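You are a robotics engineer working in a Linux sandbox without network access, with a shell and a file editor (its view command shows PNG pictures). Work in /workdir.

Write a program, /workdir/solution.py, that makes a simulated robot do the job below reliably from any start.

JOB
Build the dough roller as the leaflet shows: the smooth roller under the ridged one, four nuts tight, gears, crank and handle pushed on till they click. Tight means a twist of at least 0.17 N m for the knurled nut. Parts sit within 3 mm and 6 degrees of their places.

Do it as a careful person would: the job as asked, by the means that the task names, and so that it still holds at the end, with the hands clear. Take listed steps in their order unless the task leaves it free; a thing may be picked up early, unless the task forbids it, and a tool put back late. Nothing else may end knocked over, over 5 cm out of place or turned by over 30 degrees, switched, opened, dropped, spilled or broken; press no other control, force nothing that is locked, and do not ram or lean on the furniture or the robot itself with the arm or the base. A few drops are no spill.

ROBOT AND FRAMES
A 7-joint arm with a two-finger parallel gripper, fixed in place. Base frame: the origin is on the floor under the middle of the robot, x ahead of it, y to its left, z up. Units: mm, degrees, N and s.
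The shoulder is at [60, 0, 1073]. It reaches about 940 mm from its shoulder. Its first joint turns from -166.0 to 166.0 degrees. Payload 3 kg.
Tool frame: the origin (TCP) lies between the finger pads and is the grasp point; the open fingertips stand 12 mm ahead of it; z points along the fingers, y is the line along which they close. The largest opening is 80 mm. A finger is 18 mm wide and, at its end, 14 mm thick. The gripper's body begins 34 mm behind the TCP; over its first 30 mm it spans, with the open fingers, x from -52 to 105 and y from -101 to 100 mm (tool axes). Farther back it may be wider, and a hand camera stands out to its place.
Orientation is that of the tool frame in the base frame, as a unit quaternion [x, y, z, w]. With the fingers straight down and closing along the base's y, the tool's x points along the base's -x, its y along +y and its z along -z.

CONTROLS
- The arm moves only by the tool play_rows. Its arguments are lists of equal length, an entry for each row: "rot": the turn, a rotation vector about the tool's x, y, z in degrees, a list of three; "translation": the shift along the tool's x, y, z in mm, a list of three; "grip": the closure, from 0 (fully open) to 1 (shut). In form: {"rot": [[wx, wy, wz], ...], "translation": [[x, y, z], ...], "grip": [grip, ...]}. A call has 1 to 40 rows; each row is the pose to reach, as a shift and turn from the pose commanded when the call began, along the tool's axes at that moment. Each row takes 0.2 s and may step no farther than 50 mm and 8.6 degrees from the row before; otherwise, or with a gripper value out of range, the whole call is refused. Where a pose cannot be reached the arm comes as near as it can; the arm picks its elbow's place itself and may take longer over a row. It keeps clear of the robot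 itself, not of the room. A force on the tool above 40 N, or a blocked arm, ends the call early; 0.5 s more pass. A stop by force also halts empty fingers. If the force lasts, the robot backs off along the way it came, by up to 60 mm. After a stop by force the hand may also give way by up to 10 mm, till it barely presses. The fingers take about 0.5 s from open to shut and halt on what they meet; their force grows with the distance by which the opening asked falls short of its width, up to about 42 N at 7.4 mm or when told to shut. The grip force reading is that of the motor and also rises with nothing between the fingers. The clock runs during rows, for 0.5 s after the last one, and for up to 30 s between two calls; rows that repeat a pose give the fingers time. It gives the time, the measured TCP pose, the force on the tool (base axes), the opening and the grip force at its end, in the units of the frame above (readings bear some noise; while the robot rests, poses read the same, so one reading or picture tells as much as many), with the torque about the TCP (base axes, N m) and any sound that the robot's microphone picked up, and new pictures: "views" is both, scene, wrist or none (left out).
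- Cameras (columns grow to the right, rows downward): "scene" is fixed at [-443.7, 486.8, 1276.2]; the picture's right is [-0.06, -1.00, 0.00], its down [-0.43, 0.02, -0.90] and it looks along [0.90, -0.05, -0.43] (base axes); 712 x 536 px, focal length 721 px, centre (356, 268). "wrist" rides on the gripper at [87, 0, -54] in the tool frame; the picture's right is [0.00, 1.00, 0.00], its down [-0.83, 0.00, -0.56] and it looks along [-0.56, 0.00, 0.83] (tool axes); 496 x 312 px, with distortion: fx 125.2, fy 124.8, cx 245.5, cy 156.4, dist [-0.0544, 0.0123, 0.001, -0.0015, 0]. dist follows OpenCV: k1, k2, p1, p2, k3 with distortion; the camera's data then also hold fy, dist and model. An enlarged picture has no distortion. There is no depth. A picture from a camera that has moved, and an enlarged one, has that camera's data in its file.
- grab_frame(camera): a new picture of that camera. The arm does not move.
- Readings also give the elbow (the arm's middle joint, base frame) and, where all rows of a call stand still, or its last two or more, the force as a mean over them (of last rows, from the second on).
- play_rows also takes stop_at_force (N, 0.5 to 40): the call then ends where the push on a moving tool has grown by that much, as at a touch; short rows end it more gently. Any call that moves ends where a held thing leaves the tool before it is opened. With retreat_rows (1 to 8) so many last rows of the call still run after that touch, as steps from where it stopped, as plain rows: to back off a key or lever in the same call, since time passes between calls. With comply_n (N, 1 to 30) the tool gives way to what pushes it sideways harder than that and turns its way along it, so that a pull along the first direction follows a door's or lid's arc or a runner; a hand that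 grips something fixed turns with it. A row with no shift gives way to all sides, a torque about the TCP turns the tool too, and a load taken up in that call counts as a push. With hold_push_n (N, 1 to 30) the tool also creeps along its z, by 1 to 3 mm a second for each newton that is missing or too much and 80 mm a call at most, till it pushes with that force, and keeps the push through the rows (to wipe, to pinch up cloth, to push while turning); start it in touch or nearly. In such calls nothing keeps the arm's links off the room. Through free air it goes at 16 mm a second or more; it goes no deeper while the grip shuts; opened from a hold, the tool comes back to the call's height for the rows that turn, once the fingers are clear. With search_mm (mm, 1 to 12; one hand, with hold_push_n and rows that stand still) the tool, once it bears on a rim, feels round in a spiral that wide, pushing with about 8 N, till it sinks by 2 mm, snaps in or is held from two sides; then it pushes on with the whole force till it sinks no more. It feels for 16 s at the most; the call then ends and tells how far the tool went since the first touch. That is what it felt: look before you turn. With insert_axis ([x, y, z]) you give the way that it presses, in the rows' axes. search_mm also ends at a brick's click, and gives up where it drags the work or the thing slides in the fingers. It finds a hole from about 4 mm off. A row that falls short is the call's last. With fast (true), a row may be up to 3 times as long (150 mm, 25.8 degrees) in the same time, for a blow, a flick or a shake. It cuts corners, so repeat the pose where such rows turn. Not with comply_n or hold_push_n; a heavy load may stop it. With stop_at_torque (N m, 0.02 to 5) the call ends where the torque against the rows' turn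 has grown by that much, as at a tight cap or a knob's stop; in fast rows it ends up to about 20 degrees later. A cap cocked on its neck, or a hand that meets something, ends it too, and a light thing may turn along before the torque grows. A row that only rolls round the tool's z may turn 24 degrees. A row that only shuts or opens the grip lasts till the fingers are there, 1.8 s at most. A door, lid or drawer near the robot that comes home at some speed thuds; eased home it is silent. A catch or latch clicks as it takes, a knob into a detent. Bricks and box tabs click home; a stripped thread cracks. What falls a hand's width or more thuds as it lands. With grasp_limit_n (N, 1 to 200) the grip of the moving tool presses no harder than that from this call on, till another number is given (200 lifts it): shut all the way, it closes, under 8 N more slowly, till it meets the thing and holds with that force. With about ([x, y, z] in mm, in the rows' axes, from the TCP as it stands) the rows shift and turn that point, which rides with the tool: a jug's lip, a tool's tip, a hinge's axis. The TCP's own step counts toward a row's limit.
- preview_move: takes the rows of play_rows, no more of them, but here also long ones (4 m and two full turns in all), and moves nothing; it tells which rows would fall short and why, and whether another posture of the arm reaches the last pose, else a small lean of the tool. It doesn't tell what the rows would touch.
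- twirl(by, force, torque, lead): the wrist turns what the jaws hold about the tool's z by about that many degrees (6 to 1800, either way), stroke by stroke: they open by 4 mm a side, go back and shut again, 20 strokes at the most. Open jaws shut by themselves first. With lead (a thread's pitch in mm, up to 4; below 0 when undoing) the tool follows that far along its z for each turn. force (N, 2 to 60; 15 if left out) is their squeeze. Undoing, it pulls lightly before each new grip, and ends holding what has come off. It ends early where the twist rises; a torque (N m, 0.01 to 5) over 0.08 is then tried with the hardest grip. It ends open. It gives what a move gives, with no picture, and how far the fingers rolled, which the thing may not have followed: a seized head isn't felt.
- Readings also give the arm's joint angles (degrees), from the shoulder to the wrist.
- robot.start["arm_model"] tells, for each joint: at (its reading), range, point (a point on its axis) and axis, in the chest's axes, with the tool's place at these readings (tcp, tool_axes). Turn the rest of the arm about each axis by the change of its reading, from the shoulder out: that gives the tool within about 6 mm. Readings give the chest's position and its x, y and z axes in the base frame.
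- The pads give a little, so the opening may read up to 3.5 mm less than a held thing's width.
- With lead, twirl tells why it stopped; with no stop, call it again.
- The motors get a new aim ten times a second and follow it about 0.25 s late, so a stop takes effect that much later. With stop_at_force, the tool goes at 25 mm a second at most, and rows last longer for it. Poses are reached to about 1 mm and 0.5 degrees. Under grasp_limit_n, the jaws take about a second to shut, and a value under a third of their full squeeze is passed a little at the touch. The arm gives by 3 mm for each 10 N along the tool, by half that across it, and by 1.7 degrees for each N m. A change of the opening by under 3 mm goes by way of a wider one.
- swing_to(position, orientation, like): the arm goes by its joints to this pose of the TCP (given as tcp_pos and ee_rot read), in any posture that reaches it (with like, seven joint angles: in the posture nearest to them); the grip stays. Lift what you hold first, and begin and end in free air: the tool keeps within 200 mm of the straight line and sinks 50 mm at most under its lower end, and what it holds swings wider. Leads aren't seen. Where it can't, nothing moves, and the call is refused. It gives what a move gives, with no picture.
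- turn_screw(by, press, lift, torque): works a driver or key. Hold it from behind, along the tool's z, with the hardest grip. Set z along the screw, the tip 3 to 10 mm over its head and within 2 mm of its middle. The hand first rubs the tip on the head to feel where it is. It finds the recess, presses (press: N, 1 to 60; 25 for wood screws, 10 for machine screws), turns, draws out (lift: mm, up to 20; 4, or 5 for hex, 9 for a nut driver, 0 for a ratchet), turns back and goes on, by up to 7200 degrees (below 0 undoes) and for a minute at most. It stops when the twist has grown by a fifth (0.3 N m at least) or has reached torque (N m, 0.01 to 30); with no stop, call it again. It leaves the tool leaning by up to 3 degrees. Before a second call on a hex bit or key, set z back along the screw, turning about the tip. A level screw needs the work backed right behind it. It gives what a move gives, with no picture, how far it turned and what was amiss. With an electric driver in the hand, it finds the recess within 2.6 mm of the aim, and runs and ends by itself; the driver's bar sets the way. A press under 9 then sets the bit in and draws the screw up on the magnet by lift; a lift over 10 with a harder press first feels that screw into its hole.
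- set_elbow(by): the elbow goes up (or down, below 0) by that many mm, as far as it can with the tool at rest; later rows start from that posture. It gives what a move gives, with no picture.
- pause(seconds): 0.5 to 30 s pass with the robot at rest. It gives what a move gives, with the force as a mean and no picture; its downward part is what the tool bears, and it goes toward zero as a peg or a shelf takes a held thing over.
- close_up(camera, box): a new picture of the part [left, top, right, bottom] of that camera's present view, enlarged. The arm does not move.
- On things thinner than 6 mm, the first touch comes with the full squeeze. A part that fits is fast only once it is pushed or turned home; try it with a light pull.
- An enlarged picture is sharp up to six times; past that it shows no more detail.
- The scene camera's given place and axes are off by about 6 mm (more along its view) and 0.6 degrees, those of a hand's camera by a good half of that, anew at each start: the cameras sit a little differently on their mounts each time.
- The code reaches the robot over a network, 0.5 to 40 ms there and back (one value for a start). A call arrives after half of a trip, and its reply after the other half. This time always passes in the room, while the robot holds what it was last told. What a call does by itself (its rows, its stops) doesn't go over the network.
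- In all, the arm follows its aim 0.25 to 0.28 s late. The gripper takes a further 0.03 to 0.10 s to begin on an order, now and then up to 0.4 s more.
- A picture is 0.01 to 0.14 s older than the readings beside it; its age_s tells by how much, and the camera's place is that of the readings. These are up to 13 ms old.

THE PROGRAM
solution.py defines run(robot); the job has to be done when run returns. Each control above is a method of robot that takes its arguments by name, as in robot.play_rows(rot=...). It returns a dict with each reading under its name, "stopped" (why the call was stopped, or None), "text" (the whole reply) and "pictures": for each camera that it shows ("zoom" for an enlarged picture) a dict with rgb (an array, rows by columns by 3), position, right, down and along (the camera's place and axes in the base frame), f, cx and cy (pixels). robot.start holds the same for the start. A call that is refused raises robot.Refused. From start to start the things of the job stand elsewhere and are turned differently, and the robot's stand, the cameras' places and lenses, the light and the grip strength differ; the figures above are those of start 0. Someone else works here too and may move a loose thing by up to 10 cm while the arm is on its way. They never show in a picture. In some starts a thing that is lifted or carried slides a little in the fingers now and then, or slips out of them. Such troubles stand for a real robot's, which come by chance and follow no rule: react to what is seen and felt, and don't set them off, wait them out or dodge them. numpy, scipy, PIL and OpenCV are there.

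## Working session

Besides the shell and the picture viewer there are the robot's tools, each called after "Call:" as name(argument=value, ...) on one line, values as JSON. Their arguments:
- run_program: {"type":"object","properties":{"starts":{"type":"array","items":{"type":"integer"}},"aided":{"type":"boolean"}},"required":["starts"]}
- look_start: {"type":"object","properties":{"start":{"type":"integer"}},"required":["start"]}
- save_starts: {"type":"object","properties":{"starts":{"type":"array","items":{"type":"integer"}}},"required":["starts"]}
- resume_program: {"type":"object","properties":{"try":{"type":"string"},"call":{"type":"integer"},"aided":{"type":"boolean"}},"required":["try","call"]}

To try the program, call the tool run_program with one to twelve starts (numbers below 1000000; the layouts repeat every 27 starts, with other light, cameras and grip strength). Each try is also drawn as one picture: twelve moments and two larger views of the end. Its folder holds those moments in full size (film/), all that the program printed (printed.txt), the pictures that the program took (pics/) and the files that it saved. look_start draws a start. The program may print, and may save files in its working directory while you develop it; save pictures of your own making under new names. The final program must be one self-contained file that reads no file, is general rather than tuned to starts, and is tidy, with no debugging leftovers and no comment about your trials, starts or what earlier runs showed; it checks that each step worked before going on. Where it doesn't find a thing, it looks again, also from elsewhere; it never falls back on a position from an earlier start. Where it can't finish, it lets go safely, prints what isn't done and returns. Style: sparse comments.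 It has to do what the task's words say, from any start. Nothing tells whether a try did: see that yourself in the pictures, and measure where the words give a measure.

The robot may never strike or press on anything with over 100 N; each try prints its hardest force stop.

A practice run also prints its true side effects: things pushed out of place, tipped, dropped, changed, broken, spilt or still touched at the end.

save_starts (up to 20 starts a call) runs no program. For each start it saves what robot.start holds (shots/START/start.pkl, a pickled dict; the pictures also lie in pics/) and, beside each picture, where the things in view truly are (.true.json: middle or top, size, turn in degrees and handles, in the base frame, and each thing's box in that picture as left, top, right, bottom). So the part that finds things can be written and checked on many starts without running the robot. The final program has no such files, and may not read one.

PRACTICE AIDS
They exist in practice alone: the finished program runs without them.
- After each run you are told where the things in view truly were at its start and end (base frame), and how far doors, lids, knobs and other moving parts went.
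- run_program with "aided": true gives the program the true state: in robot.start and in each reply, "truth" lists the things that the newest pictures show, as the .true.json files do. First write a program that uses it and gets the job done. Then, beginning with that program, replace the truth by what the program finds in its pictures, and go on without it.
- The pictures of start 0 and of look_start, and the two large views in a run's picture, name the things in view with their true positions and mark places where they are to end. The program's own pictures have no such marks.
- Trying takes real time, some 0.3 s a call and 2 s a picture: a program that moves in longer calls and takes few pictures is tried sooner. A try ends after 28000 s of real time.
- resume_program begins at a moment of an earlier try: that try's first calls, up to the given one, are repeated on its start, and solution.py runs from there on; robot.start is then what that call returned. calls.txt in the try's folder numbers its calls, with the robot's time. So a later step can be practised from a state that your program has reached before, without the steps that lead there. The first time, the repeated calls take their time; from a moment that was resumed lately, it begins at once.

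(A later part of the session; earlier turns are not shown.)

```bash
cd /workdir/dev; sed -i "1a _s=sub\nsub=lambda f,a,b:_s('src/'+f+'.py',a,b)" e19.py; python e19.py; diff -rq src src_018; cat src/a_geom.py src/b_shape.py src/c_parts.py
```

```text
Files src/c_parts.py and src_018/c_parts.py differ
Files src/f_arm.py and src_018/f_arm.py differ
Files src/h_world.py and src_018/h_world.py differ
Files src/i_plan.py and src_018/i_plan.py differ
Files src/j_job.py and src_018/j_job.py differ
Files src/k_build.py and src_018/k_build.py differ
"""Builds the dough roller of the leaflet. Units: mm, degrees, N."""
import itertools

import cv2
import numpy as np
from scipy.spatial import cKDTree
from scipy.spatial.transform import Rotation

cv2.setNumThreads(1)

# ---------------------------------------------------------------- frames

X, Y, Z = np.eye(3)
DOWN = np.diag([-1.0, 1.0, -1.0])


def unit(v):
    v = np.asarray(v, float)
    return v / np.maximum(np.linalg.norm(v, axis=-1, keepdims=True), 1e-12)


def norm(v):
    return float(np.linalg.norm(v))


def turn(axis, degrees=1.0):
    return cv2.Rodrigues(np.asarray(axis, float) * np.radians(degrees))[0]


def rotvec(R):
    return Rotation.from_matrix(R[:3, :3]).as_rotvec(degrees=True)


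def pose(p=(0, 0, 0), R=None):
    T = np.eye(4)
    T[:3, 3] = p
    if R is not None:
        T[:3, :3] = R
    return T


def twist(x):
    return pose(x[:3], turn(x[3:6]))


def inv(T):
    return pose(-T[:3, :3].T @ T[:3, 3], T[:3, :3].T)


def apply(T, points):
    return np.asarray(points, float) @ T[:3, :3].T + T[:3, 3]


def shifted(T, d):
    T = np.array(T)
    T[..., :3, 3] += d
    return T


def raised(T, height):
    return shifted(T, max(0.0, height - T[2, 3]) * Z)


def angle(a, b):
    return float(np.degrees(np.arccos(np.clip(unit(a) @ unit(b), -1, 1))))


def heading(v):
    return np.degrees(np.arctan2(v[..., 1], v[..., 0]))


def wrap(a):
    return (a + 180.0) % 360.0 - 180.0


def align(a, b):
    """The least turn that takes direction a to b."""
    axis = np.cross(unit(a), unit(b))
    if norm(axis) < 1e-9:
        axis = np.cross(a, X if abs(unit(a)[0]) < 0.9 else Y)
    return turn(unit(axis), angle(a, b))


def across(axis):
    a = unit(np.cross(axis, X if abs(axis[0]) < 0.9 else Y))
    return a, np.cross(axis, a)


# ---------------------------------------------------------------- shapes


class Shape:
    """Edges for fitting to pictures, and convex solids for hiding and clearance."""

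    def __init__(self, step=3.0):
        self.step = step
        self.rows = []
        self.tubes = []
        self.solids = []
        self.hulls = []
        self.skin = []

    def edge(self, a, b, n1, n2=None, weight=1.0):
        a, b = np.asarray(a, float), np.asarray(b, float)
        count = max(1, round(norm(b - a) / self.step) - 1)
        for k in (np.arange(count) + 1) / (count + 1):
            self.rows.append([*(a + k * (b - a)), *unit(b - a), *n1, *(n1 if n2 is None else n2), weight])
        return self

    def ring(self, centre, normal, radius, rim=False, weight=1.0, arc=None):
        """A circle on a face; a rim is also seen from the side."""
        a, b = across(normal)
        count = max(14, round(6.3 * radius / self.step))
        for t in np.arange(count) * 2 * np.pi / count:
            out = np.cos(t) * a + np.sin(t) * b
            if arc is None or out @ arc > 0.25:
                self.rows.append([*(np.asarray(centre) + radius * out), *np.cross(normal, out), *normal,
                                  *(out if rim else normal), weight])
        return self

    def solid(self, low, high, axis):
        """The convex prism between two like outlines."""
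        mid = (low.mean(0) + high.mean(0)) / 2
        sides = unit(np.cross(np.roll(low, -1, 0) - low, axis))
        sides *= np.sign(((low - mid) * sides).sum(1))[:, None]
        normals = np.vstack([sides, -axis, axis])
        self.solids.append((normals, (normals * np.vstack([low, low[0], high[0]])).sum(1)))
        self.hulls.append(np.vstack([low, high]))
        rim = np.vstack([np.linspace(p, q, int(norm(q - p) / 6) + 1, endpoint=False)
                         for p, q in zip(low, np.roll(low, -1, 0))])
        rise = high[0] - low[0]
        self.skin += [rim + k * rise for k in np.linspace(0, 1, int(norm(rise) / 6) + 2)]
        for k in np.linspace(0, 1, int(np.ptp(low, axis=0).max() / 20) + 2)[:-1]:
            inner = low.mean(0) + k * (rim[::2] - low.mean(0))
            self.skin += [inner, inner + rise]
        return sides

    def prism(self, outline, axis, length, edges=True, gap=None):
        low = np.asarray(outline, float)
        high = low + axis * length
        sides = self.solid(low, high, axis)
        start = len(self.rows)
        for i in range(len(low) if edges else 0):
            j = (i + 1) % len(low)
            self.edge(low[i], low[j], sides[i], -axis)
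            self.edge(high[i], high[j], sides[i], axis)
            self.edge(low[i], high[i], sides[i], sides[i - 1])
        if gap:
            self.rows[start:] = [r for r in self.rows[start:] if not gap(r[:3])]
        return self

    def box(self, lo, hi, **options):
        outline = [(lo[0], lo[1], lo[2]), (hi[0], lo[1], lo[2]), (hi[0], hi[1], lo[2]), (lo[0], hi[1], lo[2])]
        return self.prism(outline, Z, hi[2] - lo[2], **options)

    def tube(self, a, b, radius, ends=(True, True), weight=1.0, inset=1.5):
        a, b = np.asarray(a, float), np.asarray(b, float)
        axis = unit(b - a)
        p, q = across(axis)
        t = np.arange(12)[:, None] * np.pi / 6
        outline = radius * (np.cos(t) * p + np.sin(t) * q)
        self.solid(a + outline, b + outline, axis)
        count = max(2, round(norm(b - a) / self.step))
        if weight:
            self.tubes.append((np.linspace(a + inset * axis, b - inset * axis, count), axis, radius, weight))
        for shown, centre, normal in zip(ends, (a, b), (-axis, axis)):
            if shown:
                self.ring(centre, normal, radius, rim=True, weight=weight)
        return self

    def done(self):
        self.rows = np.array(self.rows).reshape(-1, 13)
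        self.skin = np.vstack(self.skin)
        self.corners = np.vstack(self.hulls)
        self.lo, self.hi = self.corners.min(0), self.corners.max(0)
        self.middle = (self.lo + self.hi) / 2
        self.radius = float(np.linalg.norm(self.corners, axis=1).max())
        return self

    def holds(self, points, grow=0.0):
        return np.any([(points @ normals.T < offsets + grow).all(-1) for normals, offsets in self.solids], axis=0)

    def hides(self, eye, points, grow=-0.4):
        """Which points lie behind the solids, all in the shape's frame."""
        hidden = np.zeros(len(points), bool)
        rays = points - eye
        for normals, offsets in self.solids:
            room = offsets + grow - normals @ eye
            rate = rays @ normals.T
            t = room / np.where(np.abs(rate) < 1e-9, 1e-9, rate)
            enter = np.where(rate < 0, t, 0).max(1)
            leave = np.where(rate >= 0, t, 1).min(1)
            hidden |= np.maximum(enter, 0) < np.minimum(leave, 1)
        return hidden

    def outline(self, eye):
        """Points, directions and weights of the edges seen from eye."""
        r = self.rows
        to_eye = unit(eye - r[:, :3])
        f1, f2 = (to_eye * r[:, 6:9]).sum(1), (to_eye * r[:, 9:12]).sum(1)
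        keep = np.maximum(f1, f2) > 0.12
        crease = (np.minimum(f1, f2) > 0) & (f1 != f2)
        weight = r[:, 12] * np.where(crease, 0.4, 1.0)
        points, ways, weights = [r[keep, :3]], [r[keep, 3:6]], [weight[keep]]
        for centres, axis, radius, w in self.tubes:
            off = eye - centres[0]
            off = off - (off @ axis) * axis
            if norm(off) > 1.5 * radius:
                c = radius / norm(off)
                for side in (-1, 1):
                    points.append(centres + radius * (c * unit(off) + side * np.sqrt(1 - c * c) * np.cross(axis, unit(off))))
                    ways.append(np.tile(axis, (len(centres), 1)))
                    weights.append(np.full(len(centres), w))
        points, ways, weights = np.vstack(points), np.vstack(ways), np.concatenate(weights)
        keep = ~self.hides(eye, points)
        return points[keep], ways[keep], weights[keep]


def joined(bodies):
    """One shape made of several at their poses."""
    s = Shape()
    for shape, T in bodies:
        R, rows = T[:3, :3], shape.rows
        s.rows += list(np.hstack([apply(T, rows[:, :3]), (rows[:, 3:12].reshape(-1, 3) @ R.T).reshape(-1, 9), rows[:, 12:]]))
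        s.tubes += [(apply(T, centres), R @ axis, radius, weight) for centres, axis, radius, weight in shape.tubes]
        s.solids += [(normals @ R.T, offsets + normals @ R.T @ T[:3, 3]) for normals, offsets in shape.solids]
        s.hulls += [apply(T, hull) for hull in shape.hulls]
        s.skin.append(apply(T, shape.skin))
    return s.done()
# ---------------------------------------------------------------- the kit
# The kit's frame: on the board under the middle of the base, x to the crank's side, y away from the label.

PLATE = 16.0
ROD_X, ROD_Y, ROD_TOP = 75.0, 27.0, 155.0
PEG_X, PEG_TOP, RAMP_Y, FEED_Y = 35.0, 24.0, -47.7, 48.7
LOWER, UPPER, CAP_TOP, GUARD_TOP = 71.0, 113.0, 137.0, 141.0
COLLAR, THROW = 89.0, 46.0
SIGNS = list(itertools.product((-1, 1), repeat=2))


def base_shape():
    s = Shape(4).box((-100, -75, 0), (100, 75, PLATE - 2), gap=lambda p: p[2] < PLATE - 3 or min(abs(p[0]) - 95, abs(p[1]) - 70) > 0)
    for a, b in SIGNS:
        x, y = a * ROD_X, b * ROD_Y
        s.tube((x, y, PLATE), (x, y, ROD_TOP - 1), 3, ends=(False, False), inset=8).ring((x, y, ROD_TOP), Z, 2.0, weight=0.6)
        x, y = a * PEG_X, (RAMP_Y if b < 0 else FEED_Y)
        s.tube((x, y, PLATE), (x, y, PEG_TOP), 3.5, ends=(False, False), weight=0.5, inset=3)
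    return s.done()


def block_shape(height, notches):
    h = height / 2 - 0.13
    s = Shape(2.5).box((-7.9, -36.9, -h), (7.9, 36.9, h), gap=lambda p: abs(p[1]) < 6.5 and np.sign(p[2]) in notches)
    for side in (-1, 1):
        for y in (-27.1, 27.1):
            s.ring((0, y, side * height / 2), side * Z, 3.85)
        for end in notches:
            s.ring((side * 8, 0, end * height / 2), side * X, 5.37, arc=-end * Z, weight=1.5)
            s.edge((-8, side * 5.37, end * height / 2), (8, side * 5.37, end * height / 2), end * Z)
    return s.done()


def feed_shape():
    s = Shape().box((-55, -22, -38), (55, 22, 38))
    for x in (-PEG_X, PEG_X):
        s.ring((x, 0, -38), -Z, 4.2)
    return s.done()


def ramp_shape(front=-3.0):
    s = Shape().prism([(-55, -22, -25), (-55, 22, -25), (-55, 22, 25), (-55, -22, front)], X, 110)
    for x in (-PEG_X, PEG_X):
        s.ring((x, 0, -25), -Z, 4.2)
    return s.done()


def roller_shape(radius, tip):
    s = Shape(2.5).tube((-65, 0, 0), (65, 0, 0), radius)
    s.tube((-85.5, 0, 0), (-65, 0, 0), 5, ends=(False, False)).ring((-85.5, 0, 0), -X, 3.7, rim=True)
    s.tube((65, 0, 0), (85, 0, 0), 5, ends=(False, False)).tube((85, 0, 0), (COLLAR, 0, 0), 8.7)
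    return s.tube((COLLAR, 0, 0), (tip, 0, 0), 4, ends=(False, False)).ring((tip, 0, 0), X, 2.7, rim=True).done()


def guard_shape():
    s = Shape().box((-86, -37, 0), (86, 37, 4)).box((-34, -6, 4), (34, 6, 26), gap=lambda p: p[2] < 5)
    for a, b in SIGNS:
        s.ring((a * ROD_X, b * ROD_Y, 4), Z, 3.7)
    return s.done()


def nut_shape():
    s = Shape(2).tube((0, 0, -6.5), (0, 0, 6.5), 11.8, ends=(False, False)).tube((0, 0, -7), (0, 0, 7), 11.5, weight=0, ends=(False, False))
    for side in (-1, 1):
        s.ring(7 * side * Z, side * Z, 11.5, rim=True).ring(7 * side * Z, side * Z, 3.6, weight=1.5)
    return s.done()


def gear_shape():
    s = Shape(2.5).tube((-6, 0, 0), (6, 0, 0), 22.5, weight=0.5)
    return s.ring((-6, 0, 0), -X, 4.25, weight=2).ring((6, 0, 0), X, 4.25, weight=2).done()


def crank_shape():
    s = Shape(2).tube((0, 0, 0), (20.1, 0, 0), 11).ring((0, 0, 0), -X, 5.55)
    s.box((10.45, -52.65, -5.6), (16.4, -9.5, 5.6), gap=lambda p: p[1] > -11)
    return s.tube((16.4, -THROW, 0), (44.7, -THROW, 0), 2.95, ends=(False, False)).ring((44.7, -THROW, 0), X, 2.5, rim=True).done()


def handle_shape():
    s = Shape(2).tube((-22.7, 0, 0), (22.5, 0, 0), 9.5, ends=(True, False))
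    return s.ring((22.2, 0, 0), X, 7.65, rim=True, weight=0.5).ring((-22.7, 0, 0), -X, 3.6).done()


def spins(axis, step):
    return [pose(R=turn(axis, a)) for a in np.arange(0, 360, step)]


def boxes(*corners):
    s = Shape()
    for lo, hi in corners:
        s.box(lo, hi, edges=False)
    return s.done()


class Kind:
    """A sort of part.

    paint: a box inside it that shows its colour. rests: (its up, the paint's height, the period of its turn), the
    usual ones first. pinches: (closing axis, width, grasp points along x, y, z). twin: the axis of a half turn after which it
    looks nearly the same but does not fit. lies: the ways up in which it may be let go.
    """

    def __init__(self, name, count, shape, colour, paint, rests, pinches, symmetry=None, usual=1, twin=(0, 0, 0), cradle=None,
                 heavy=0.3, step=15.0, axis=None, sharp=0.72, lies=()):
        self.name, self.count, self.shape, self.colour = name, count, shape, colour
        self.rests, self.usual, self.pinches, self.cradle, self.heavy = rests, rests[:usual], pinches, cradle, heavy
        self.step, self.axis, self.sharp, self.lies = step, axis, sharp, list(lies)
        self.symmetry = np.array(symmetry or [np.eye(4)])
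        self.twin = pose(R=turn(twin, 180))
        self.paint = np.unique(np.array(list(itertools.product(*np.linspace(*np.array(paint, float), 3).T))), axis=0)


def either(*values):
    return sorted({sign * v for v in values for sign in (-1, 1)})


def block_kind(name, colour, height, notches):
    h = height / 2
    symmetry = [A @ B for A in spins(Z, 180) for B in spins(X, 180)[:len(notches)]]
    pinches = [(X, 16, [0], either(0, 16, 29), either(0, h - 7, h - 1)), (Y, 74, either(0, 5, 9), [0], either(0, h - 8, h - 3, h + 3)),
               (Z, height, either(0, 5, 9), either(0, 27), [0])]
    return Kind(name, 2, block_shape(height, notches), colour, ((-4, -30, 5 - h), (4, 30, h - 5)),
                [(Z, h, 180), (X, 8, 360), (Y, 37, 360), (-Z, h, 180)], pinches, symmetry, 2, Y * (2 - len(notches)))


def roller_kind(name, colour, radius, tip):
    cradle = boxes(*[((x - 4, -9, -22), (x + 4, 9, 2)) for x in (-75, 75)])
    return Kind(name, 1, roller_shape(radius, tip), colour, ((-55, -8, -8), (55, 8, 8)), [(Z, 21, 360)],
                [(Y, 2 * radius, [0], [0], [0, 3])], spins(X, 15), twin=Z, cradle=cradle, heavy=2, axis=X, sharp=0.55)


RAMP = Kind('outlet ramp', 1, ramp_shape(), 'white', ((-45, -14, -18), (45, 14, -4)),
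            [(Z, 14, 360), (-Y, 22, 360), (X, 55, 360), (-X, 55, 360), (unit([0, 28, -44]), 18.5, 360), (Y, 22, 360)],
            [(Y, 44, either(0, 15, 30, 45), [0], [-14, -7, -3, 0])], heavy=0.6)
FEED = Kind('feed block', 1, feed_shape(), 'brown', ((-45, -14, -30), (45, 14, 30)),
            [(Z, 38, 180), (Y, 22, 360), (X, 55, 360), (-Z, 38, 180)],
            [(Y, 44, either(0, 15, 30, 45), [0], either(0, 16, 28)), (Z, 76, either(0, 22, 44), either(0, 12), [0])],
            spins(Z, 180), 2, X, heavy=1)
TALL = block_kind('tall block', 'green', 55, (1,))
MIDDLE = block_kind('middle block', 'yellow', 42, (-1, 1))
CAP = block_kind('cap block', 'red', 24, (-1,))
SMOOTH = roller_kind('smooth roller', 'steel', 20, 118.5)
RIDGED = roller_kind('ridged roller', 'yellow', 19.5, 100.5)
GUARD = Kind('guard plate', 1, guard_shape(), 'black', ((-28, -2, 10), (28, 2, 20)), [(Z, 20, 180)],
             [(Y, 12, either(0, 12), [0], [20, 23])], spins(Z, 180), cradle=boxes(((-60, -30, -7), (60, 30, -1))), heavy=1)
NUT = Kind('knurled nut', 4, nut_shape(), 'brass', ((-6, -6, -3), (6, 6, 3)), [(Z, 7, 0), (X, 12, 180)],
           [(Y, 24, either(0, 5), [0], either(0, 4, 8, 11))], spins(Z, 15), twin=X, axis=Z, sharp=0.6,
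           lies=[turn(X, a) @ Z for a in (0, 30, 105, 180)])
GEAR = Kind('gear', 2, gear_shape(), 'black', ((-2, -11, -11), (2, 11, 11)), [(Z, 20, 180), (X, 6, 0)],
            [(Y, 40.5, either(0, 7, 10, 12), [0], either(0, 3, 6))], [A @ B for A in spins(X, 7.5) for B in spins(Z, 180)], 2, step=7.5, axis=X, sharp=0.55,
            cradle=boxes(((-10, -12, -20), (10, 12, -12)), ((-6, -18, -20), (6, 18, -15))))
CRANK = Kind('roller crank', 1, crank_shape(), 'steel', ((6, -4, -4), (15, 4, 4)), [(Z, 19, 360), (-Z, 13, 360), (X, 10.5, 360)],
             [(Y, 64, [14, 18, 21], [-21], either(0, 4, 8)), (Z, 22, [11, 17], [0, 5], [0]), (X, 7, [13.5], [-27], either(0, 5))]
             + [(turn(X, -5.4 * s) @ Y, 64.3, [18, 21], [-20.5], [8 * s, 10 * s]) for s in (1, -1)],
             usual=2, sharp=0.6, lies=[turn(X, -5.4 * s) @ Z * s for s in (1, -1)],
             cradle=boxes(((3, -13, -19), (6.5, 13, -0.5)), ((10, -48, -19), (17, -36, -8))))
HANDLE = Kind('crank handle', 1, handle_shape(), 'brown', ((-17, -3, -3), (17, 3, 3)), [(Z, 15, 360), (X, 22.5, 0), (-X, 22.5, 0)],
              [(Y, 19, either(0, 3, 6, 12), [0], either(0, 3, 6))], spins(X, 15), twin=Z, axis=X,
              cradle=boxes(((-19, -12, -15), (-13.5, 12, -1)), ((13.5, -12, -15), (19, 12, -1))))
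KINDS = [FEED, RIDGED, SMOOTH, GUARD, TALL, MIDDLE, CAP, GEAR, NUT, HANDLE, RAMP, CRANK]

BASE = base_shape()
CLUTTER = boxes(((-40, -40, 0), (40, 40, 76)))
EASEL = Shape().prism([(8, 124, 0), (8, 262, 265), (8, 310, 0)], X, 432, edges=False).done()
BOARD, TABLE = np.array([[-440.0, -212.0], [442.0, 320.0]]), -12.0
TABLE_TOP = np.array([[-600.0, -250.0], [540.0, 340.0]])
```

```bash
cd /workdir/dev; cat src/f_arm.py src/h_world.py
```

```text
# ---------------------------------------------------------------- arm

CAMERA = np.array([87.0, 0.0, -53.0])
SIGHT = unit([-0.56, 0.0, 0.83])
BODY = [((-20, -103, -128), (20, 103, -34)), ((-44, -44, -255), (44, 44, -100)), ((-32, -32, -100), (32, 32, -86)),
        ((-52, -17, -85), (-29, 17, -39)), ((69, -15, -82), (107, 15, -41)),
        ((28, -6, -100), (52, 6, -75)), ((50, -6, -90), (76, 6, -64))]


def hand_boxes(opening):
    """Low and high corners of the hand's boxes in the tool's frame; the first four are the fingers."""
    w = opening / 2
    fingers = [((-9, w, -8), (9, w + 14, 12)), ((-9, -w - 14, -8), (9, -w, 12)),
               ((-10.5, w + 1, -34), (10.5, w + 26, -8)), ((-10.5, -w - 26, -34), (10.5, -w - 1, -8))]
    return np.array(fingers + BODY, float)


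def hand_shape(opening):
    s = Shape()
    for lo, hi in hand_boxes(opening)[:5]:
        s.box(lo, hi, edges=False)
    return s.done()


def spin_of(T):
    """The heading that the hand's camera would look along with the lean taken out."""
    x, z = T[..., :3, 0], T[..., :3, 2]
    return heading((z - Z) * x[..., 2:] / (z[..., 2:] - 1) - x)


def tool_axes(spin, lean=(0, 0, 0)):
    return turn(lean) @ turn(Z, spin) @ DOWN


class Kinematics:
    """The arm's joints, in the frame that to_frame leads to from the robot's."""

    def __init__(self, start, to_frame):
        model = start['arm_model']
        chest = to_frame @ pose(start['chest position'], np.array(start['chest axes']).T)
        self.rest = np.array(model['at'], float)
        self.range = np.array(model['range'], float)
        self.range[3, 0] = 30.0
        self.points = apply(chest, model['point'])
        self.axes = unit(np.array(model['axis']) @ chest[:3, :3].T)
        self.tool = to_frame @ pose(start['tcp_pos'], Rotation.from_quat(start['ee_rot']).as_matrix())
        self.shoulder, self.ahead = self.points[0], heading(chest[:3, 0])

    def forward(self, q):
        R, t = np.tile(np.eye(3), (len(q), 1, 1)), np.zeros((len(q), 3))
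        points, axes = [], []
        for j in range(7):
            points.append(R @ self.points[j] + t)
            axes.append(R @ self.axes[j])
            R = R @ Rotation.from_rotvec(np.radians(q[:, j] - self.rest[j])[:, None] * self.axes[j]).as_matrix()
            t = points[-1] - R @ self.points[j]
        return R @ self.tool[:3, :3], R @ self.tool[:3, 3] + t, np.stack(points, 1), np.stack(axes, 1)

    def solve(self, poses):
        """Joint angles, room to the joints' ends (below 0: out of reach), and the centres of balls that cover the forearm."""
        poses = np.asarray(poses).reshape(-1, 4, 4)
        q = np.tile([0.0, 25, 0, 105, 0, 50, 0], (len(poses), 1))
        azimuth = heading(poses[:, :3, 3] - 150 * poses[:, :3, 2] - self.shoulder)
        q[:, 0] = wrap(azimuth - self.ahead)
        q[:, 6] = wrap(azimuth - spin_of(poses) + 45) - 45
        ease = np.array([1, 1, 0.6, 1, 1, 1, 1])
        for _ in range(20):
            R, p, points, axes = self.forward(q)
            miss = np.hstack([(poses[:, :3, 3] - p) / 300,
                              Rotation.from_matrix(poses[:, :3, :3] @ R.transpose(0, 2, 1)).as_rotvec()])
            J = np.concatenate([np.cross(axes, p[:, None] - points) / 300, axes], 2) * ease[:, None]
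            step = np.degrees(J @ np.linalg.solve(J.transpose(0, 2, 1) @ J + 1e-3 * np.eye(6), miss[..., None]))[..., 0] * ease
            q = np.clip(q + step / np.maximum(1, np.abs(step).max(1, keepdims=True) / 20), *self.range.T)
        room = np.minimum(q - self.range[:, 0], self.range[:, 1] - q).min(1)
        error = 300 * np.linalg.norm(miss, axis=1)
        spine = np.stack([points[:, 5] + k * (points[:, 3] - points[:, 5]) for k in (0, 0.25, 0.5)], 1)
        return q, np.where(error < 1, room, -error), np.hstack([spine, spine + 62 * axes[:, 5:6]])


def between(A, B, count):
    turning = rotvec(B[:3, :3] @ A[:3, :3].T)
    return [pose(A[:3, 3] + k * (B[:3, 3] - A[:3, 3]), turn(turning * k) @ A[:3, :3])
            for k in (np.arange(count) + 1) / count]


def line(A, B, step=40.0):
    return between(A, B, int(max(norm(B[:3, 3] - A[:3, 3]) / step, norm(rotvec(inv(A) @ B)) / 8)) + 1)


class Arm:
    """The robot's arm and hand camera, with poses in a frame of choice."""

    def __init__(self, robot):
        self.robot = robot
        self.camera = View(robot.start['pictures']['wrist'])
        self.mount, self.cast = np.eye(4), None
        self.reply, self.heard = robot.start, ''
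        self.to_frame = np.eye(4)
        self.rebase(np.eye(4))
        self.aim_opening(self.width)

    def rebase(self, T):
        self.to_frame = inv(T) @ self.to_frame
        self.kinematics = Kinematics(self.robot.start, self.to_frame)
        self.take(self.reply)

    def take(self, reply):
        self.reply, self.time = reply, reply['time_s']
        self.T = self.to_frame @ pose(reply['tcp_pos'], Rotation.from_quat(reply['ee_rot']).as_matrix())
        self.width = reply['grip_width']
        self.force = self.to_frame[:3, :3] @ reply.get('mean force', reply['wrist_force'])
        self.q = np.array(reply['joint angles'], float)
        self.stopped = reply.get('stopped')
        self.text = reply.get('text', '').lower()
        self.heard += ''.join(row for row in self.text.splitlines() if row.startswith('heard'))
        return not self.stopped

    def play(self, poses, **options):
        """Runs through these tool poses and comes to rest; false if the robot stopped on the way."""
        while poses:
            back = inv(self.T)
            rows, poses = [back @ T for T in poses[:38]], poses[38:]
            rows += rows[-1:] * 2
            if not self.take(self.robot.play_rows(rot=[rotvec(D).tolist() for D in rows],
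                                                  translation=[D[:3, 3].tolist() for D in rows],
                                                  grip=[self.closure] * len(rows), **options)):
                return False
            if poses:
                poses = line(self.T, poses[0], 45) + poses[1:]
        return True

    def move(self, T, step=40.0, **options):
        return self.play(line(self.T, T, step), **options)

    def shift(self, d, step=40.0, **options):
        return self.move(shifted(self.T, d), step, **options)

    def roll(self, degrees, step=8.0):
        return self.play(between(self.T, self.T @ pose(R=turn(Z, degrees)), int(abs(degrees) / step) + 1))

    def twist(self, readings):
        """The mean torque on the resting tool about the upright."""
        return np.mean([self.robot.pause(seconds=0.5)['moment'][2] for _ in range(readings)])

    def off(self, T):
        return norm(T[:3, 3] - self.T[:3, 3]), norm(rotvec(inv(T) @ self.T))

    def push(self, direction, force, **options):
        """Bears on something with a steady force."""
        return self.play([self.T], hold_push_n=force, insert_axis=(direction @ self.T[:3, :3]).tolist(), **options)

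    def aim_opening(self, opening):
        self.closure = float(np.clip(1 - opening / 80, 0, 1))

    def grip(self, opening, **options):
        self.aim_opening(opening)
        return self.play([self.T], **options)

    def clicked(self):
        return max(self.heard.rfind('snap'), self.heard.rfind('click')) > self.heard.rfind('pop')

    def reaches(self, T, room=3.0):
        return self.kinematics.solve(T)[1].min() > room

    def within_reach(self, T, room=6.0, most=400):
        inward = unit((self.kinematics.shoulder - T[:3, 3]) * [1, 1, 0])
        poses = [shifted(T, d * inward) for d in np.linspace(0, most, 17)]
        return poses[int(np.argmax(self.kinematics.solve(poses)[1] > room))]

    def over(self, T, height):
        return T if T[2, 3] >= height else self.within_reach(raised(T, height), 1.0, 64)

    def travel(self, T, height):
        """Up to that height, round the shoulder, and down to T; false if it did not get there."""
        start, over = self.over(self.T, height), self.over(T, height)
        rising = line(self.T, start, 30) + [start] if start[2, 3] > self.T[2, 3] + 3 else []
        if not self.play(rising + self.arc(start, over)):
            return False
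        like = self.kinematics.solve(over)[0][0]
        if self.off(over)[0] > 12 or self.off(over)[1] > 4:
            note('swing', self.off(over), self.q, like)  # dev
            if not self.swing(over, like):
                return False
        elif abs(self.q[2] - like[2]) > 30:
            self.take(self.robot.set_elbow(by=150))
            note('elbow', self.off(over), self.q, like)  # dev
        return T[2, 3] > height - 3 and self.off(T)[0] < 5 or self.play(line(self.T, over, 10) + line(over, T, 30))

    def swing(self, T, like):
        T = inv(self.to_frame) @ T
        try:
            return self.take(self.robot.swing_to(position=T[:3, 3].tolist(), like=like.tolist(),
                                                 orientation=Rotation.from_matrix(T[:3, :3]).as_quat().tolist()))
        except self.robot.Refused:
            return False

    def arc(self, A, B):
        centre = self.kinematics.shoulder
        ends = []
        for T, near in ((A, -self.q[6]), (B, -self.kinematics.solve(B)[0][0, 6])):
            d = T[:3, 3] - centre
            azimuth = self.kinematics.ahead + wrap(heading(d) - self.kinematics.ahead)
            lean = turn(Z, -azimuth) @ rotvec(align(-Z, T[:3, 2]))
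            ends.append(np.array([azimuth, norm(d[:2]), d[2], near + wrap(spin_of(T) - azimuth - near), *lean]))

        def at(k):
            s = ends[0] + k * (ends[1] - ends[0])
            about = turn(Z, s[0])
            return pose(centre + about @ [s[1], 0, s[2]], about @ tool_axes(s[3], s[4:]))

        probe = [at(k) for k in np.linspace(0, 1, 7)]
        need = max(max(norm(a[:3, 3] - b[:3, 3]) / 44, norm(rotvec(inv(a) @ b)) / 8) for a, b in zip(probe, probe[1:]))
        steps = np.ones(int(6 * need) + 1)
        if len(steps) > 1:
            steps = np.concatenate([[0.5], steps[1:], [0.5]])
        return [at(k) for k in np.cumsum(steps) / steps.sum()]

    def view(self, picture):
        view = View(picture, self.mount, [(hand_shape(self.width), self.T, 1.5)], self.cast, self.to_frame)
        view.hand = (self.T, self.width)  # dev
        return view

    def wide_picture(self):
        return self.view(self.robot.grab_frame(camera='wrist')['pictures']['wrist'])

    def picture(self, points, zoom=6.0):
        """An enlarged picture of the hand's camera round these points."""
        q = (apply(inv(self.T), points) - CAMERA) @ np.column_stack([Y, np.cross(SIGHT, Y), SIGHT])
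        xy = q[:, :2] / np.maximum(q[:, 2:], 20)
        r2 = np.minimum((xy ** 2).sum(1, keepdims=True), 4)
        camera = self.camera
        uv = xy * (1 + r2 * (camera.dist[0] + r2 * camera.dist[1])) * camera.focal + camera.centre
        size = np.array([camera.width, camera.height], float)
        uv = np.clip(uv, 0, size)
        half = size / 2 * np.clip((np.ptp(uv, axis=0) / size).max(), 1 / zoom, 0.95)
        middle = np.clip((uv.min(0) + uv.max(0)) / 2, half, size - half)
        reply = self.robot.close_up(camera='wrist', box=[*(middle - half).tolist(), *(middle + half).tolist()])
        return self.view(reply['pictures']['zoom'])
# ---------------------------------------------------------------- what stands where

SURE = 3.5


class Thing:
    """A part at the pose T; surety tells how much speaks against its twin."""

    def __init__(self, kind, T, surety=0.0, built=False):
        self.kind, self.shape, self.surety, self.built = kind, kind.shape, surety, built
        self.failed = []
        self.untouched = self.examined = self.free = self.tight = False
        self.put(T)

    def put(self, T):
        """Takes a new pose; a round part's turn about its axis is set level."""
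        axis = self.kind.axis
        if axis is not None:
            way = T[:3, :3] @ axis
            facing = turn(Z, heading(way)) if abs(way[2]) < 0.9 else np.eye(3)
            T = pose(T[:3, 3], align(facing @ axis, way) @ facing)
        self.T = T

    @property
    def middle(self):
        return apply(self.T, self.shape.middle)

    @property
    def corners(self):
        return apply(self.T, self.shape.corners)


def off_board(points):
    return np.maximum(BOARD[0] - points[..., :2], points[..., :2] - BOARD[1]).max(-1)


def floor_at(points, margin=2.0):
    return np.where(off_board(points) < margin, 0.0, TABLE)


def gaps(points, poses, lo, hi):
    """For each pose, the least distance from the points to boxes that ride with it."""
    least = np.full(len(poses), 99.0)
    lo, hi = (np.broadcast_to(a, (len(poses),) + a.shape[-2:]).astype(np.float32) for a in (lo, hi))
    middle, half = (lo + hi) / 2, (hi - lo) / 2
    for i in np.array_split(np.arange(len(poses)), len(poses) // 60 + 1) if len(poses) else ():
        corners = box_corners(poses[i], lo[i], hi[i]).reshape(-1, 3)
        near = points[((points > corners.min(0) - 30) & (points < corners.max(0) + 30)).all(1)]
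        if len(near):
            q = (poses[i, :3, :3].transpose(0, 2, 1) @ (near.T - poses[i, :3, 3:])).astype(np.float32)
            for b in range(lo.shape[1]):
                d = np.abs(q - middle[i, b, :, None]) - half[i, b, :, None]
                least[i] = np.minimum(least[i], np.maximum(np.maximum(d[:, 0], d[:, 1]), d[:, 2]).min(1))
    return np.minimum(least, 30)


def box_corners(poses, lo, hi):
    pick = np.array(list(itertools.product((False, True), repeat=3)))
    corners = np.where(pick, hi[..., None, :], lo[..., None, :]).reshape(len(poses), 8 * lo.shape[-2], 3)
    return corners @ poses[:, :3, :3].transpose(0, 2, 1) + poses[:, None, :3, 3]


def jaw_boxes(inner, outer):
    """The hand's boxes, with the fingers anywhere between two openings."""
    inner, outer = np.broadcast_arrays(np.atleast_1d(inner) / 2, np.atleast_1d(outer) / 2)
    lo, hi = (np.tile(corner, (len(inner), 1, 1)) for corner in hand_boxes(0).transpose(1, 0, 2))
    lo[:, [0, 2], 1] += inner[:, None]
    hi[:, [0, 2], 1] += outer[:, None]
    lo[:, [1, 3], 1] -= outer[:, None]
    hi[:, [1, 3], 1] -= inner[:, None]
    return lo, hi


class World:
    def __init__(self):
        self.base = np.eye(4)
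        self.things = []
        self.cradles = []
        self.unknown = []
        self.phantoms = []

    def bodies(self, *without):
        return ([(BASE, self.base)] * (BASE not in without) + [(EASEL, np.eye(4))] + [(kind.cradle, T) for kind, T in self.cradles]
                + [(t.shape, t.T) for t in self.things if t not in without])

    def points(self, *without):
        return np.vstack([apply(T, shape.skin) for shape, T in self.bodies(*without) + [(CLUTTER, T) for T in self.unknown]])

    def loose(self, kind=None):
        return [t for t in self.things if not t.built and kind in (None, t.kind)]

    def built(self, kind=None):
        return [t for t in self.things if t.built and kind in (None, t.kind)]

    def missing(self, kind):
        return kind.count - len(self.loose(kind)) - len(self.built(kind))

    def fixed(self):
        return [t for t in self.built() if t.kind not in (CRANK, HANDLE)]

    def work(self):
        """The base and the parts fixed on it, as one shape."""
        return joined([(BASE, np.eye(4))] + [(t.shape, inv(self.base) @ t.T) for t in self.fixed()])

    def move_base(self, T):
        D = T @ inv(self.base)
        self.base = T
        for thing in self.built():
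            thing.T = D @ thing.T

    def note_cradle(self, thing):
        """A part that has not been handled tells where its cradle stands."""
        kind, T = thing.kind, thing.T
        if thing.untouched and kind.cradle and abs(T[2, 3] + kind.cradle.lo[2]) < 3.5 and abs(T[2, 0]) < 0.08:
            self.cradles = [(k, P) for k, P in self.cradles if k is not kind or norm(P[:3, 3] - T[:3, 3]) > 30]
            self.cradles.append((kind, pose((*T[:2, 3], -kind.cradle.lo[2]), turn(Z, heading(T[:3, 0])))))

    def taken(self, kind):
        """The bodies within which no further part of this kind can lie."""
        return [(shape, T) for shape, T in self.bodies() if shape is not kind.cradle] + [(t.shape, t.T) for t in self.phantoms if t.kind is kind]

    def place(self, thing, T, surety):
        """Takes a measured pose for a loose part, and strikes out its doubles."""
        thing.put(shifted(T, max(0.0, -clearance(thing.kind, T, -4).min() - 0.5) * Z))
        thing.surety = surety
        for other in self.loose(thing.kind):
            if other is not thing and inside([(thing.shape, thing.T)], apply(other.T, thing.kind.paint), 1.0) > 0.15:
                self.things.remove(other)


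def hand_room(points, poses, inner, outer):
    """The hand's least distance from the points and the work surface."""
    lo, hi = (np.broadcast_to(a, (len(poses),) + a.shape[1:]) for a in jaw_boxes(inner, outer))
    corners = box_corners(poses, lo, hi)
    room = (corners[..., 2] - floor_at(corners)).min(1) + 0.5
    for part in (slice(0, 4), slice(4, None)):
        i = np.flatnonzero(room > 0)
        room[i] = np.minimum(room[i], gaps(points, poses[i], lo[i, part], hi[i, part]))
    return room


def load_room(points, poses, shape):
    """The least distance of a carried shape at these poses from the points."""
    return gaps(points, poses, np.array([h.min(0) for h in shape.hulls]), np.array([h.max(0) for h in shape.hulls]))


def arm_room(points, forearm):
    """The least distance of the wrist and forearm from the points and the work surface."""
    high = points[points[:, 2] > 30][::3]
    return np.minimum(cKDTree(high).query(forearm)[0], forearm[..., 2]).min(1) - 75


def at_rest(kind, T, eye):
    """The poses near T, along the line of sight, in which the part lies level on the board, the table or its cradle."""
    ups = [S[:3, :3] @ up for up, _, _ in kind.rests for S in kind.symmetry] + kind.lies
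    if kind.axis is not None:
        level = T[2, :3] - (T[2, :3] @ kind.axis) * kind.axis
        ups = [kind.axis, -kind.axis] + ([unit(level)] if norm(level) > 0.5 else [])
    ups = np.unique(np.round(ups, 6) + 0.0, axis=0)
    leans = np.array([angle(T[2, :3], up) for up in ups])
    sight, poses = T[:3, 3] - eye, []
    for up in ups[leans < min(leans.min() + 7, 40)]:
        R = align(T[:3, :3] @ up, Z) @ T[:3, :3]
        drop = -(kind.shape.corners @ R[2]).min()
        heights = {drop + float(floor_at(T[:3, 3], margin)) for margin in (-10, 10)}
        if kind.cradle and abs(up[0]) < 0.1 and (kind.axis is not None or up[2] > 0.999):
            heights.add(-kind.cradle.lo[2])
        poses += [pose(eye + sight * (z - eye[2]) / sight[2], R) for z in heights if abs(z - T[2, 3]) < 7 + 0.07 * norm(sight)]
    return [P for P in poses if clearance(kind, P, -4).min() > -4]


def clearance(kind, T, margin=0.0):
    skin = apply(T, kind.shape.skin)
    return skin[:, 2] - floor_at(skin, margin)


def refine(views, kind, T, reaches=(3, 2, 1.5, 1, 0.7), tries=0):
    """The best fit near T; lying level counts for more than leaning on the board's edge, and that for more than any other pose."""
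    free = fit_pose(views, kind.shape, T, (5, 5, 4, 4, 4, 5), reaches=reaches, tries=tries)
    eye = min(views, key=lambda v: angle(v.T[:3, 2], free.T[:3, 3] - v.eye)).eye
    level = [fit_pose(views, kind.shape, P, (3, 3, 0.3, 0.2, 0.2, 5), reaches=reaches[-4:]) for P in at_rest(kind, free.T, eye)]
    on_edge = np.ptp(floor_at(apply(free.T, kind.shape.corners))) > 0
    doubt = (0.04 if on_edge else 0.14) + 0.02 * min(abs(clearance(kind, free.T).min()), 5)
    return max(level + [free], key=lambda f: f.share - doubt * (f is free) - 0.015 * min(abs(f.T[2, 3] - T[2, 3]), 4))


def evidence(views, shape, T, rival):
    """Edges found less edges missed, among those that the rival pose would not have."""
    total = 0.0
    others = cKDTree(apply(rival, shape.rows[:, :3]))
    for view in views:
        M = view.to_camera @ T
        points, uv, normals, weights = seen_edges(view, shape, M)
        own = (others.query(apply(T, points))[0] > 2.2) & (cKDTree(shape.rows[:, :3]).query(points)[0] < 0.01) if len(points) else []
        if np.any(own):
            scale = view.focal[0] / norm(M[:3, 3])
            offset, contrast = view.find_edges(uv[own], normals[own], max(1.5, 0.8 * scale))
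            hit = np.clip((contrast - 1) / 5, 0, 1) * (np.abs(offset) < max(1.2, 0.7 * scale))
            total += min(1.0, scale / 2) * (weights[own] * (hit - 0.4)).sum()
    return total


def bore_evidence(view, T):
    """Above 0 if the handle's end that the view shows is dark in the middle only where T has the bore."""
    eye = apply(inv(T), view.eye)
    end = np.sign(eye[0])
    rings = apply(T, [[[turn(X, a) @ (end * x, r, 0) for a in range(0, 360, 30)] for r in (1.5, 6)] for x in range(19, 27)])
    if end * unit(eye - 22.5 * end * X)[0] < 0.3 or in_view(view, rings)[1].mean() < 0.7 or view.blocked(rings[:, 0, 0]).all():
        return 0.0
    shades = np.sort(view.sample(view.smooth, view.pixels(apply(view.to_camera, rings))).sum(-1))
    ratio = (shades[:, 0, 7] / (shades[:, 1, 3] + 1)).min()
    return end * np.clip(40 * (ratio - 0.85), -5, 5) * min(1.0, view.focal[0] / norm(eye) / 4) ** 2


def right_way_round(views, kind, T, trust):
    """T or its twin, and the surety of that; trust is what spoke for T before."""
    rival = T @ kind.twin
    if kind is HANDLE:
        lead = trust + sum(bore_evidence(view, T) for view in views)
    else:
        lead = trust + evidence(views, kind.shape, T, rival) - evidence(views, kind.shape, rival, T)
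    note('  twin', kind.name, lead - trust, trust, T[2, 2])  # dev
    return T if lead >= 0 else rival, min(abs(lead), SURE)


def agreement(views, kind, T):
    return match(views, kind, T[None, :3, :3], T[None, :3, 3])[0]


def in_line(views, kind, T, P):
    """Whether a part at P would account for the colour that is seen at T."""
    paint, back = apply(T, kind.paint), inv(P)
    shares = [kind.shape.hides(apply(back, v.eye), apply(back, 2 * paint - v.eye), 2.0).mean() for v in views if in_view(v, paint)[1].any()]
    return bool(shares) and np.mean(shares) > 0.6 or inside([(kind.shape, P)], paint, 2.0) > 0


def locate(views, kind, spots, rests, heights, world, close=None):
    """The fits of the missing parts of a kind, which clash with nothing known; close views may decide among them."""
    found, taken = [], world.taken(kind)
    for T in search(views, kind, spots, rests, heights, taken):
        fit = refine(close, kind, T, (4, 3, 2, 1.5, 1, 0.7), 4) if close else refine(views, kind, T, (3, 2, 1.5, 1))
        agreed = agreement(views, kind, fit.T)
        clear = clearance(kind, fit.T, -8).min() > -4 and inside(taken, apply(fit.T, kind.paint), 1.0) <= 0.15
        if clear and fit.share > (0.38 if agreed > 0.3 else 0.45) and agreed > 0.22:
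            found.append((fit.share + agreed, fit))
    chosen = []
    for merit, fit in sorted(found, key=lambda f: -f[0]):
        if len(chosen) < world.missing(kind) and not any(in_line(views, kind, fit.T, f.T) for f in chosen):
            note('  found', kind.name, merit, fit.share, fit.T[:3, 3], fit.T[2, :3])  # dev
            fit.T, fit.surety = right_way_round(close or views, kind, fit.T, 0.7 * (fit.T - fit.T @ kind.twin)[2, 2])
            chosen.append(fit)
    return chosen


def update(world, views, spots, heights=(0, -10), thorough=False):
    """Strikes out the loose parts that these views do not show where they were, and looks for the missing ones."""
    for thing in world.loose():
        paint = apply(thing.T, thing.kind.paint)
        clear = [v for v in views if in_view(v, paint)[1].all() and
                 not any(shape.hides(apply(inv(T), v.eye), apply(inv(T), paint)).mean() > 0.3 for shape, T in world.bodies(thing))]
        if clear and agreement(clear, thing.kind, thing.T) < 0.1:
            note('  gone', thing.kind.name, thing.T[:3, 3], agreement(clear, thing.kind, thing.T))  # dev
            world.things.remove(thing)
    world.unknown = []
    for kind in KINDS:
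        if world.missing(kind):
            for fit in locate(views, kind, spots, kind.rests if thorough else kind.usual, heights, world):
                world.things.append(Thing(kind, fit.T, fit.surety))
                world.things[-1].untouched = not thorough
                world.note_cradle(world.things[-1])
```

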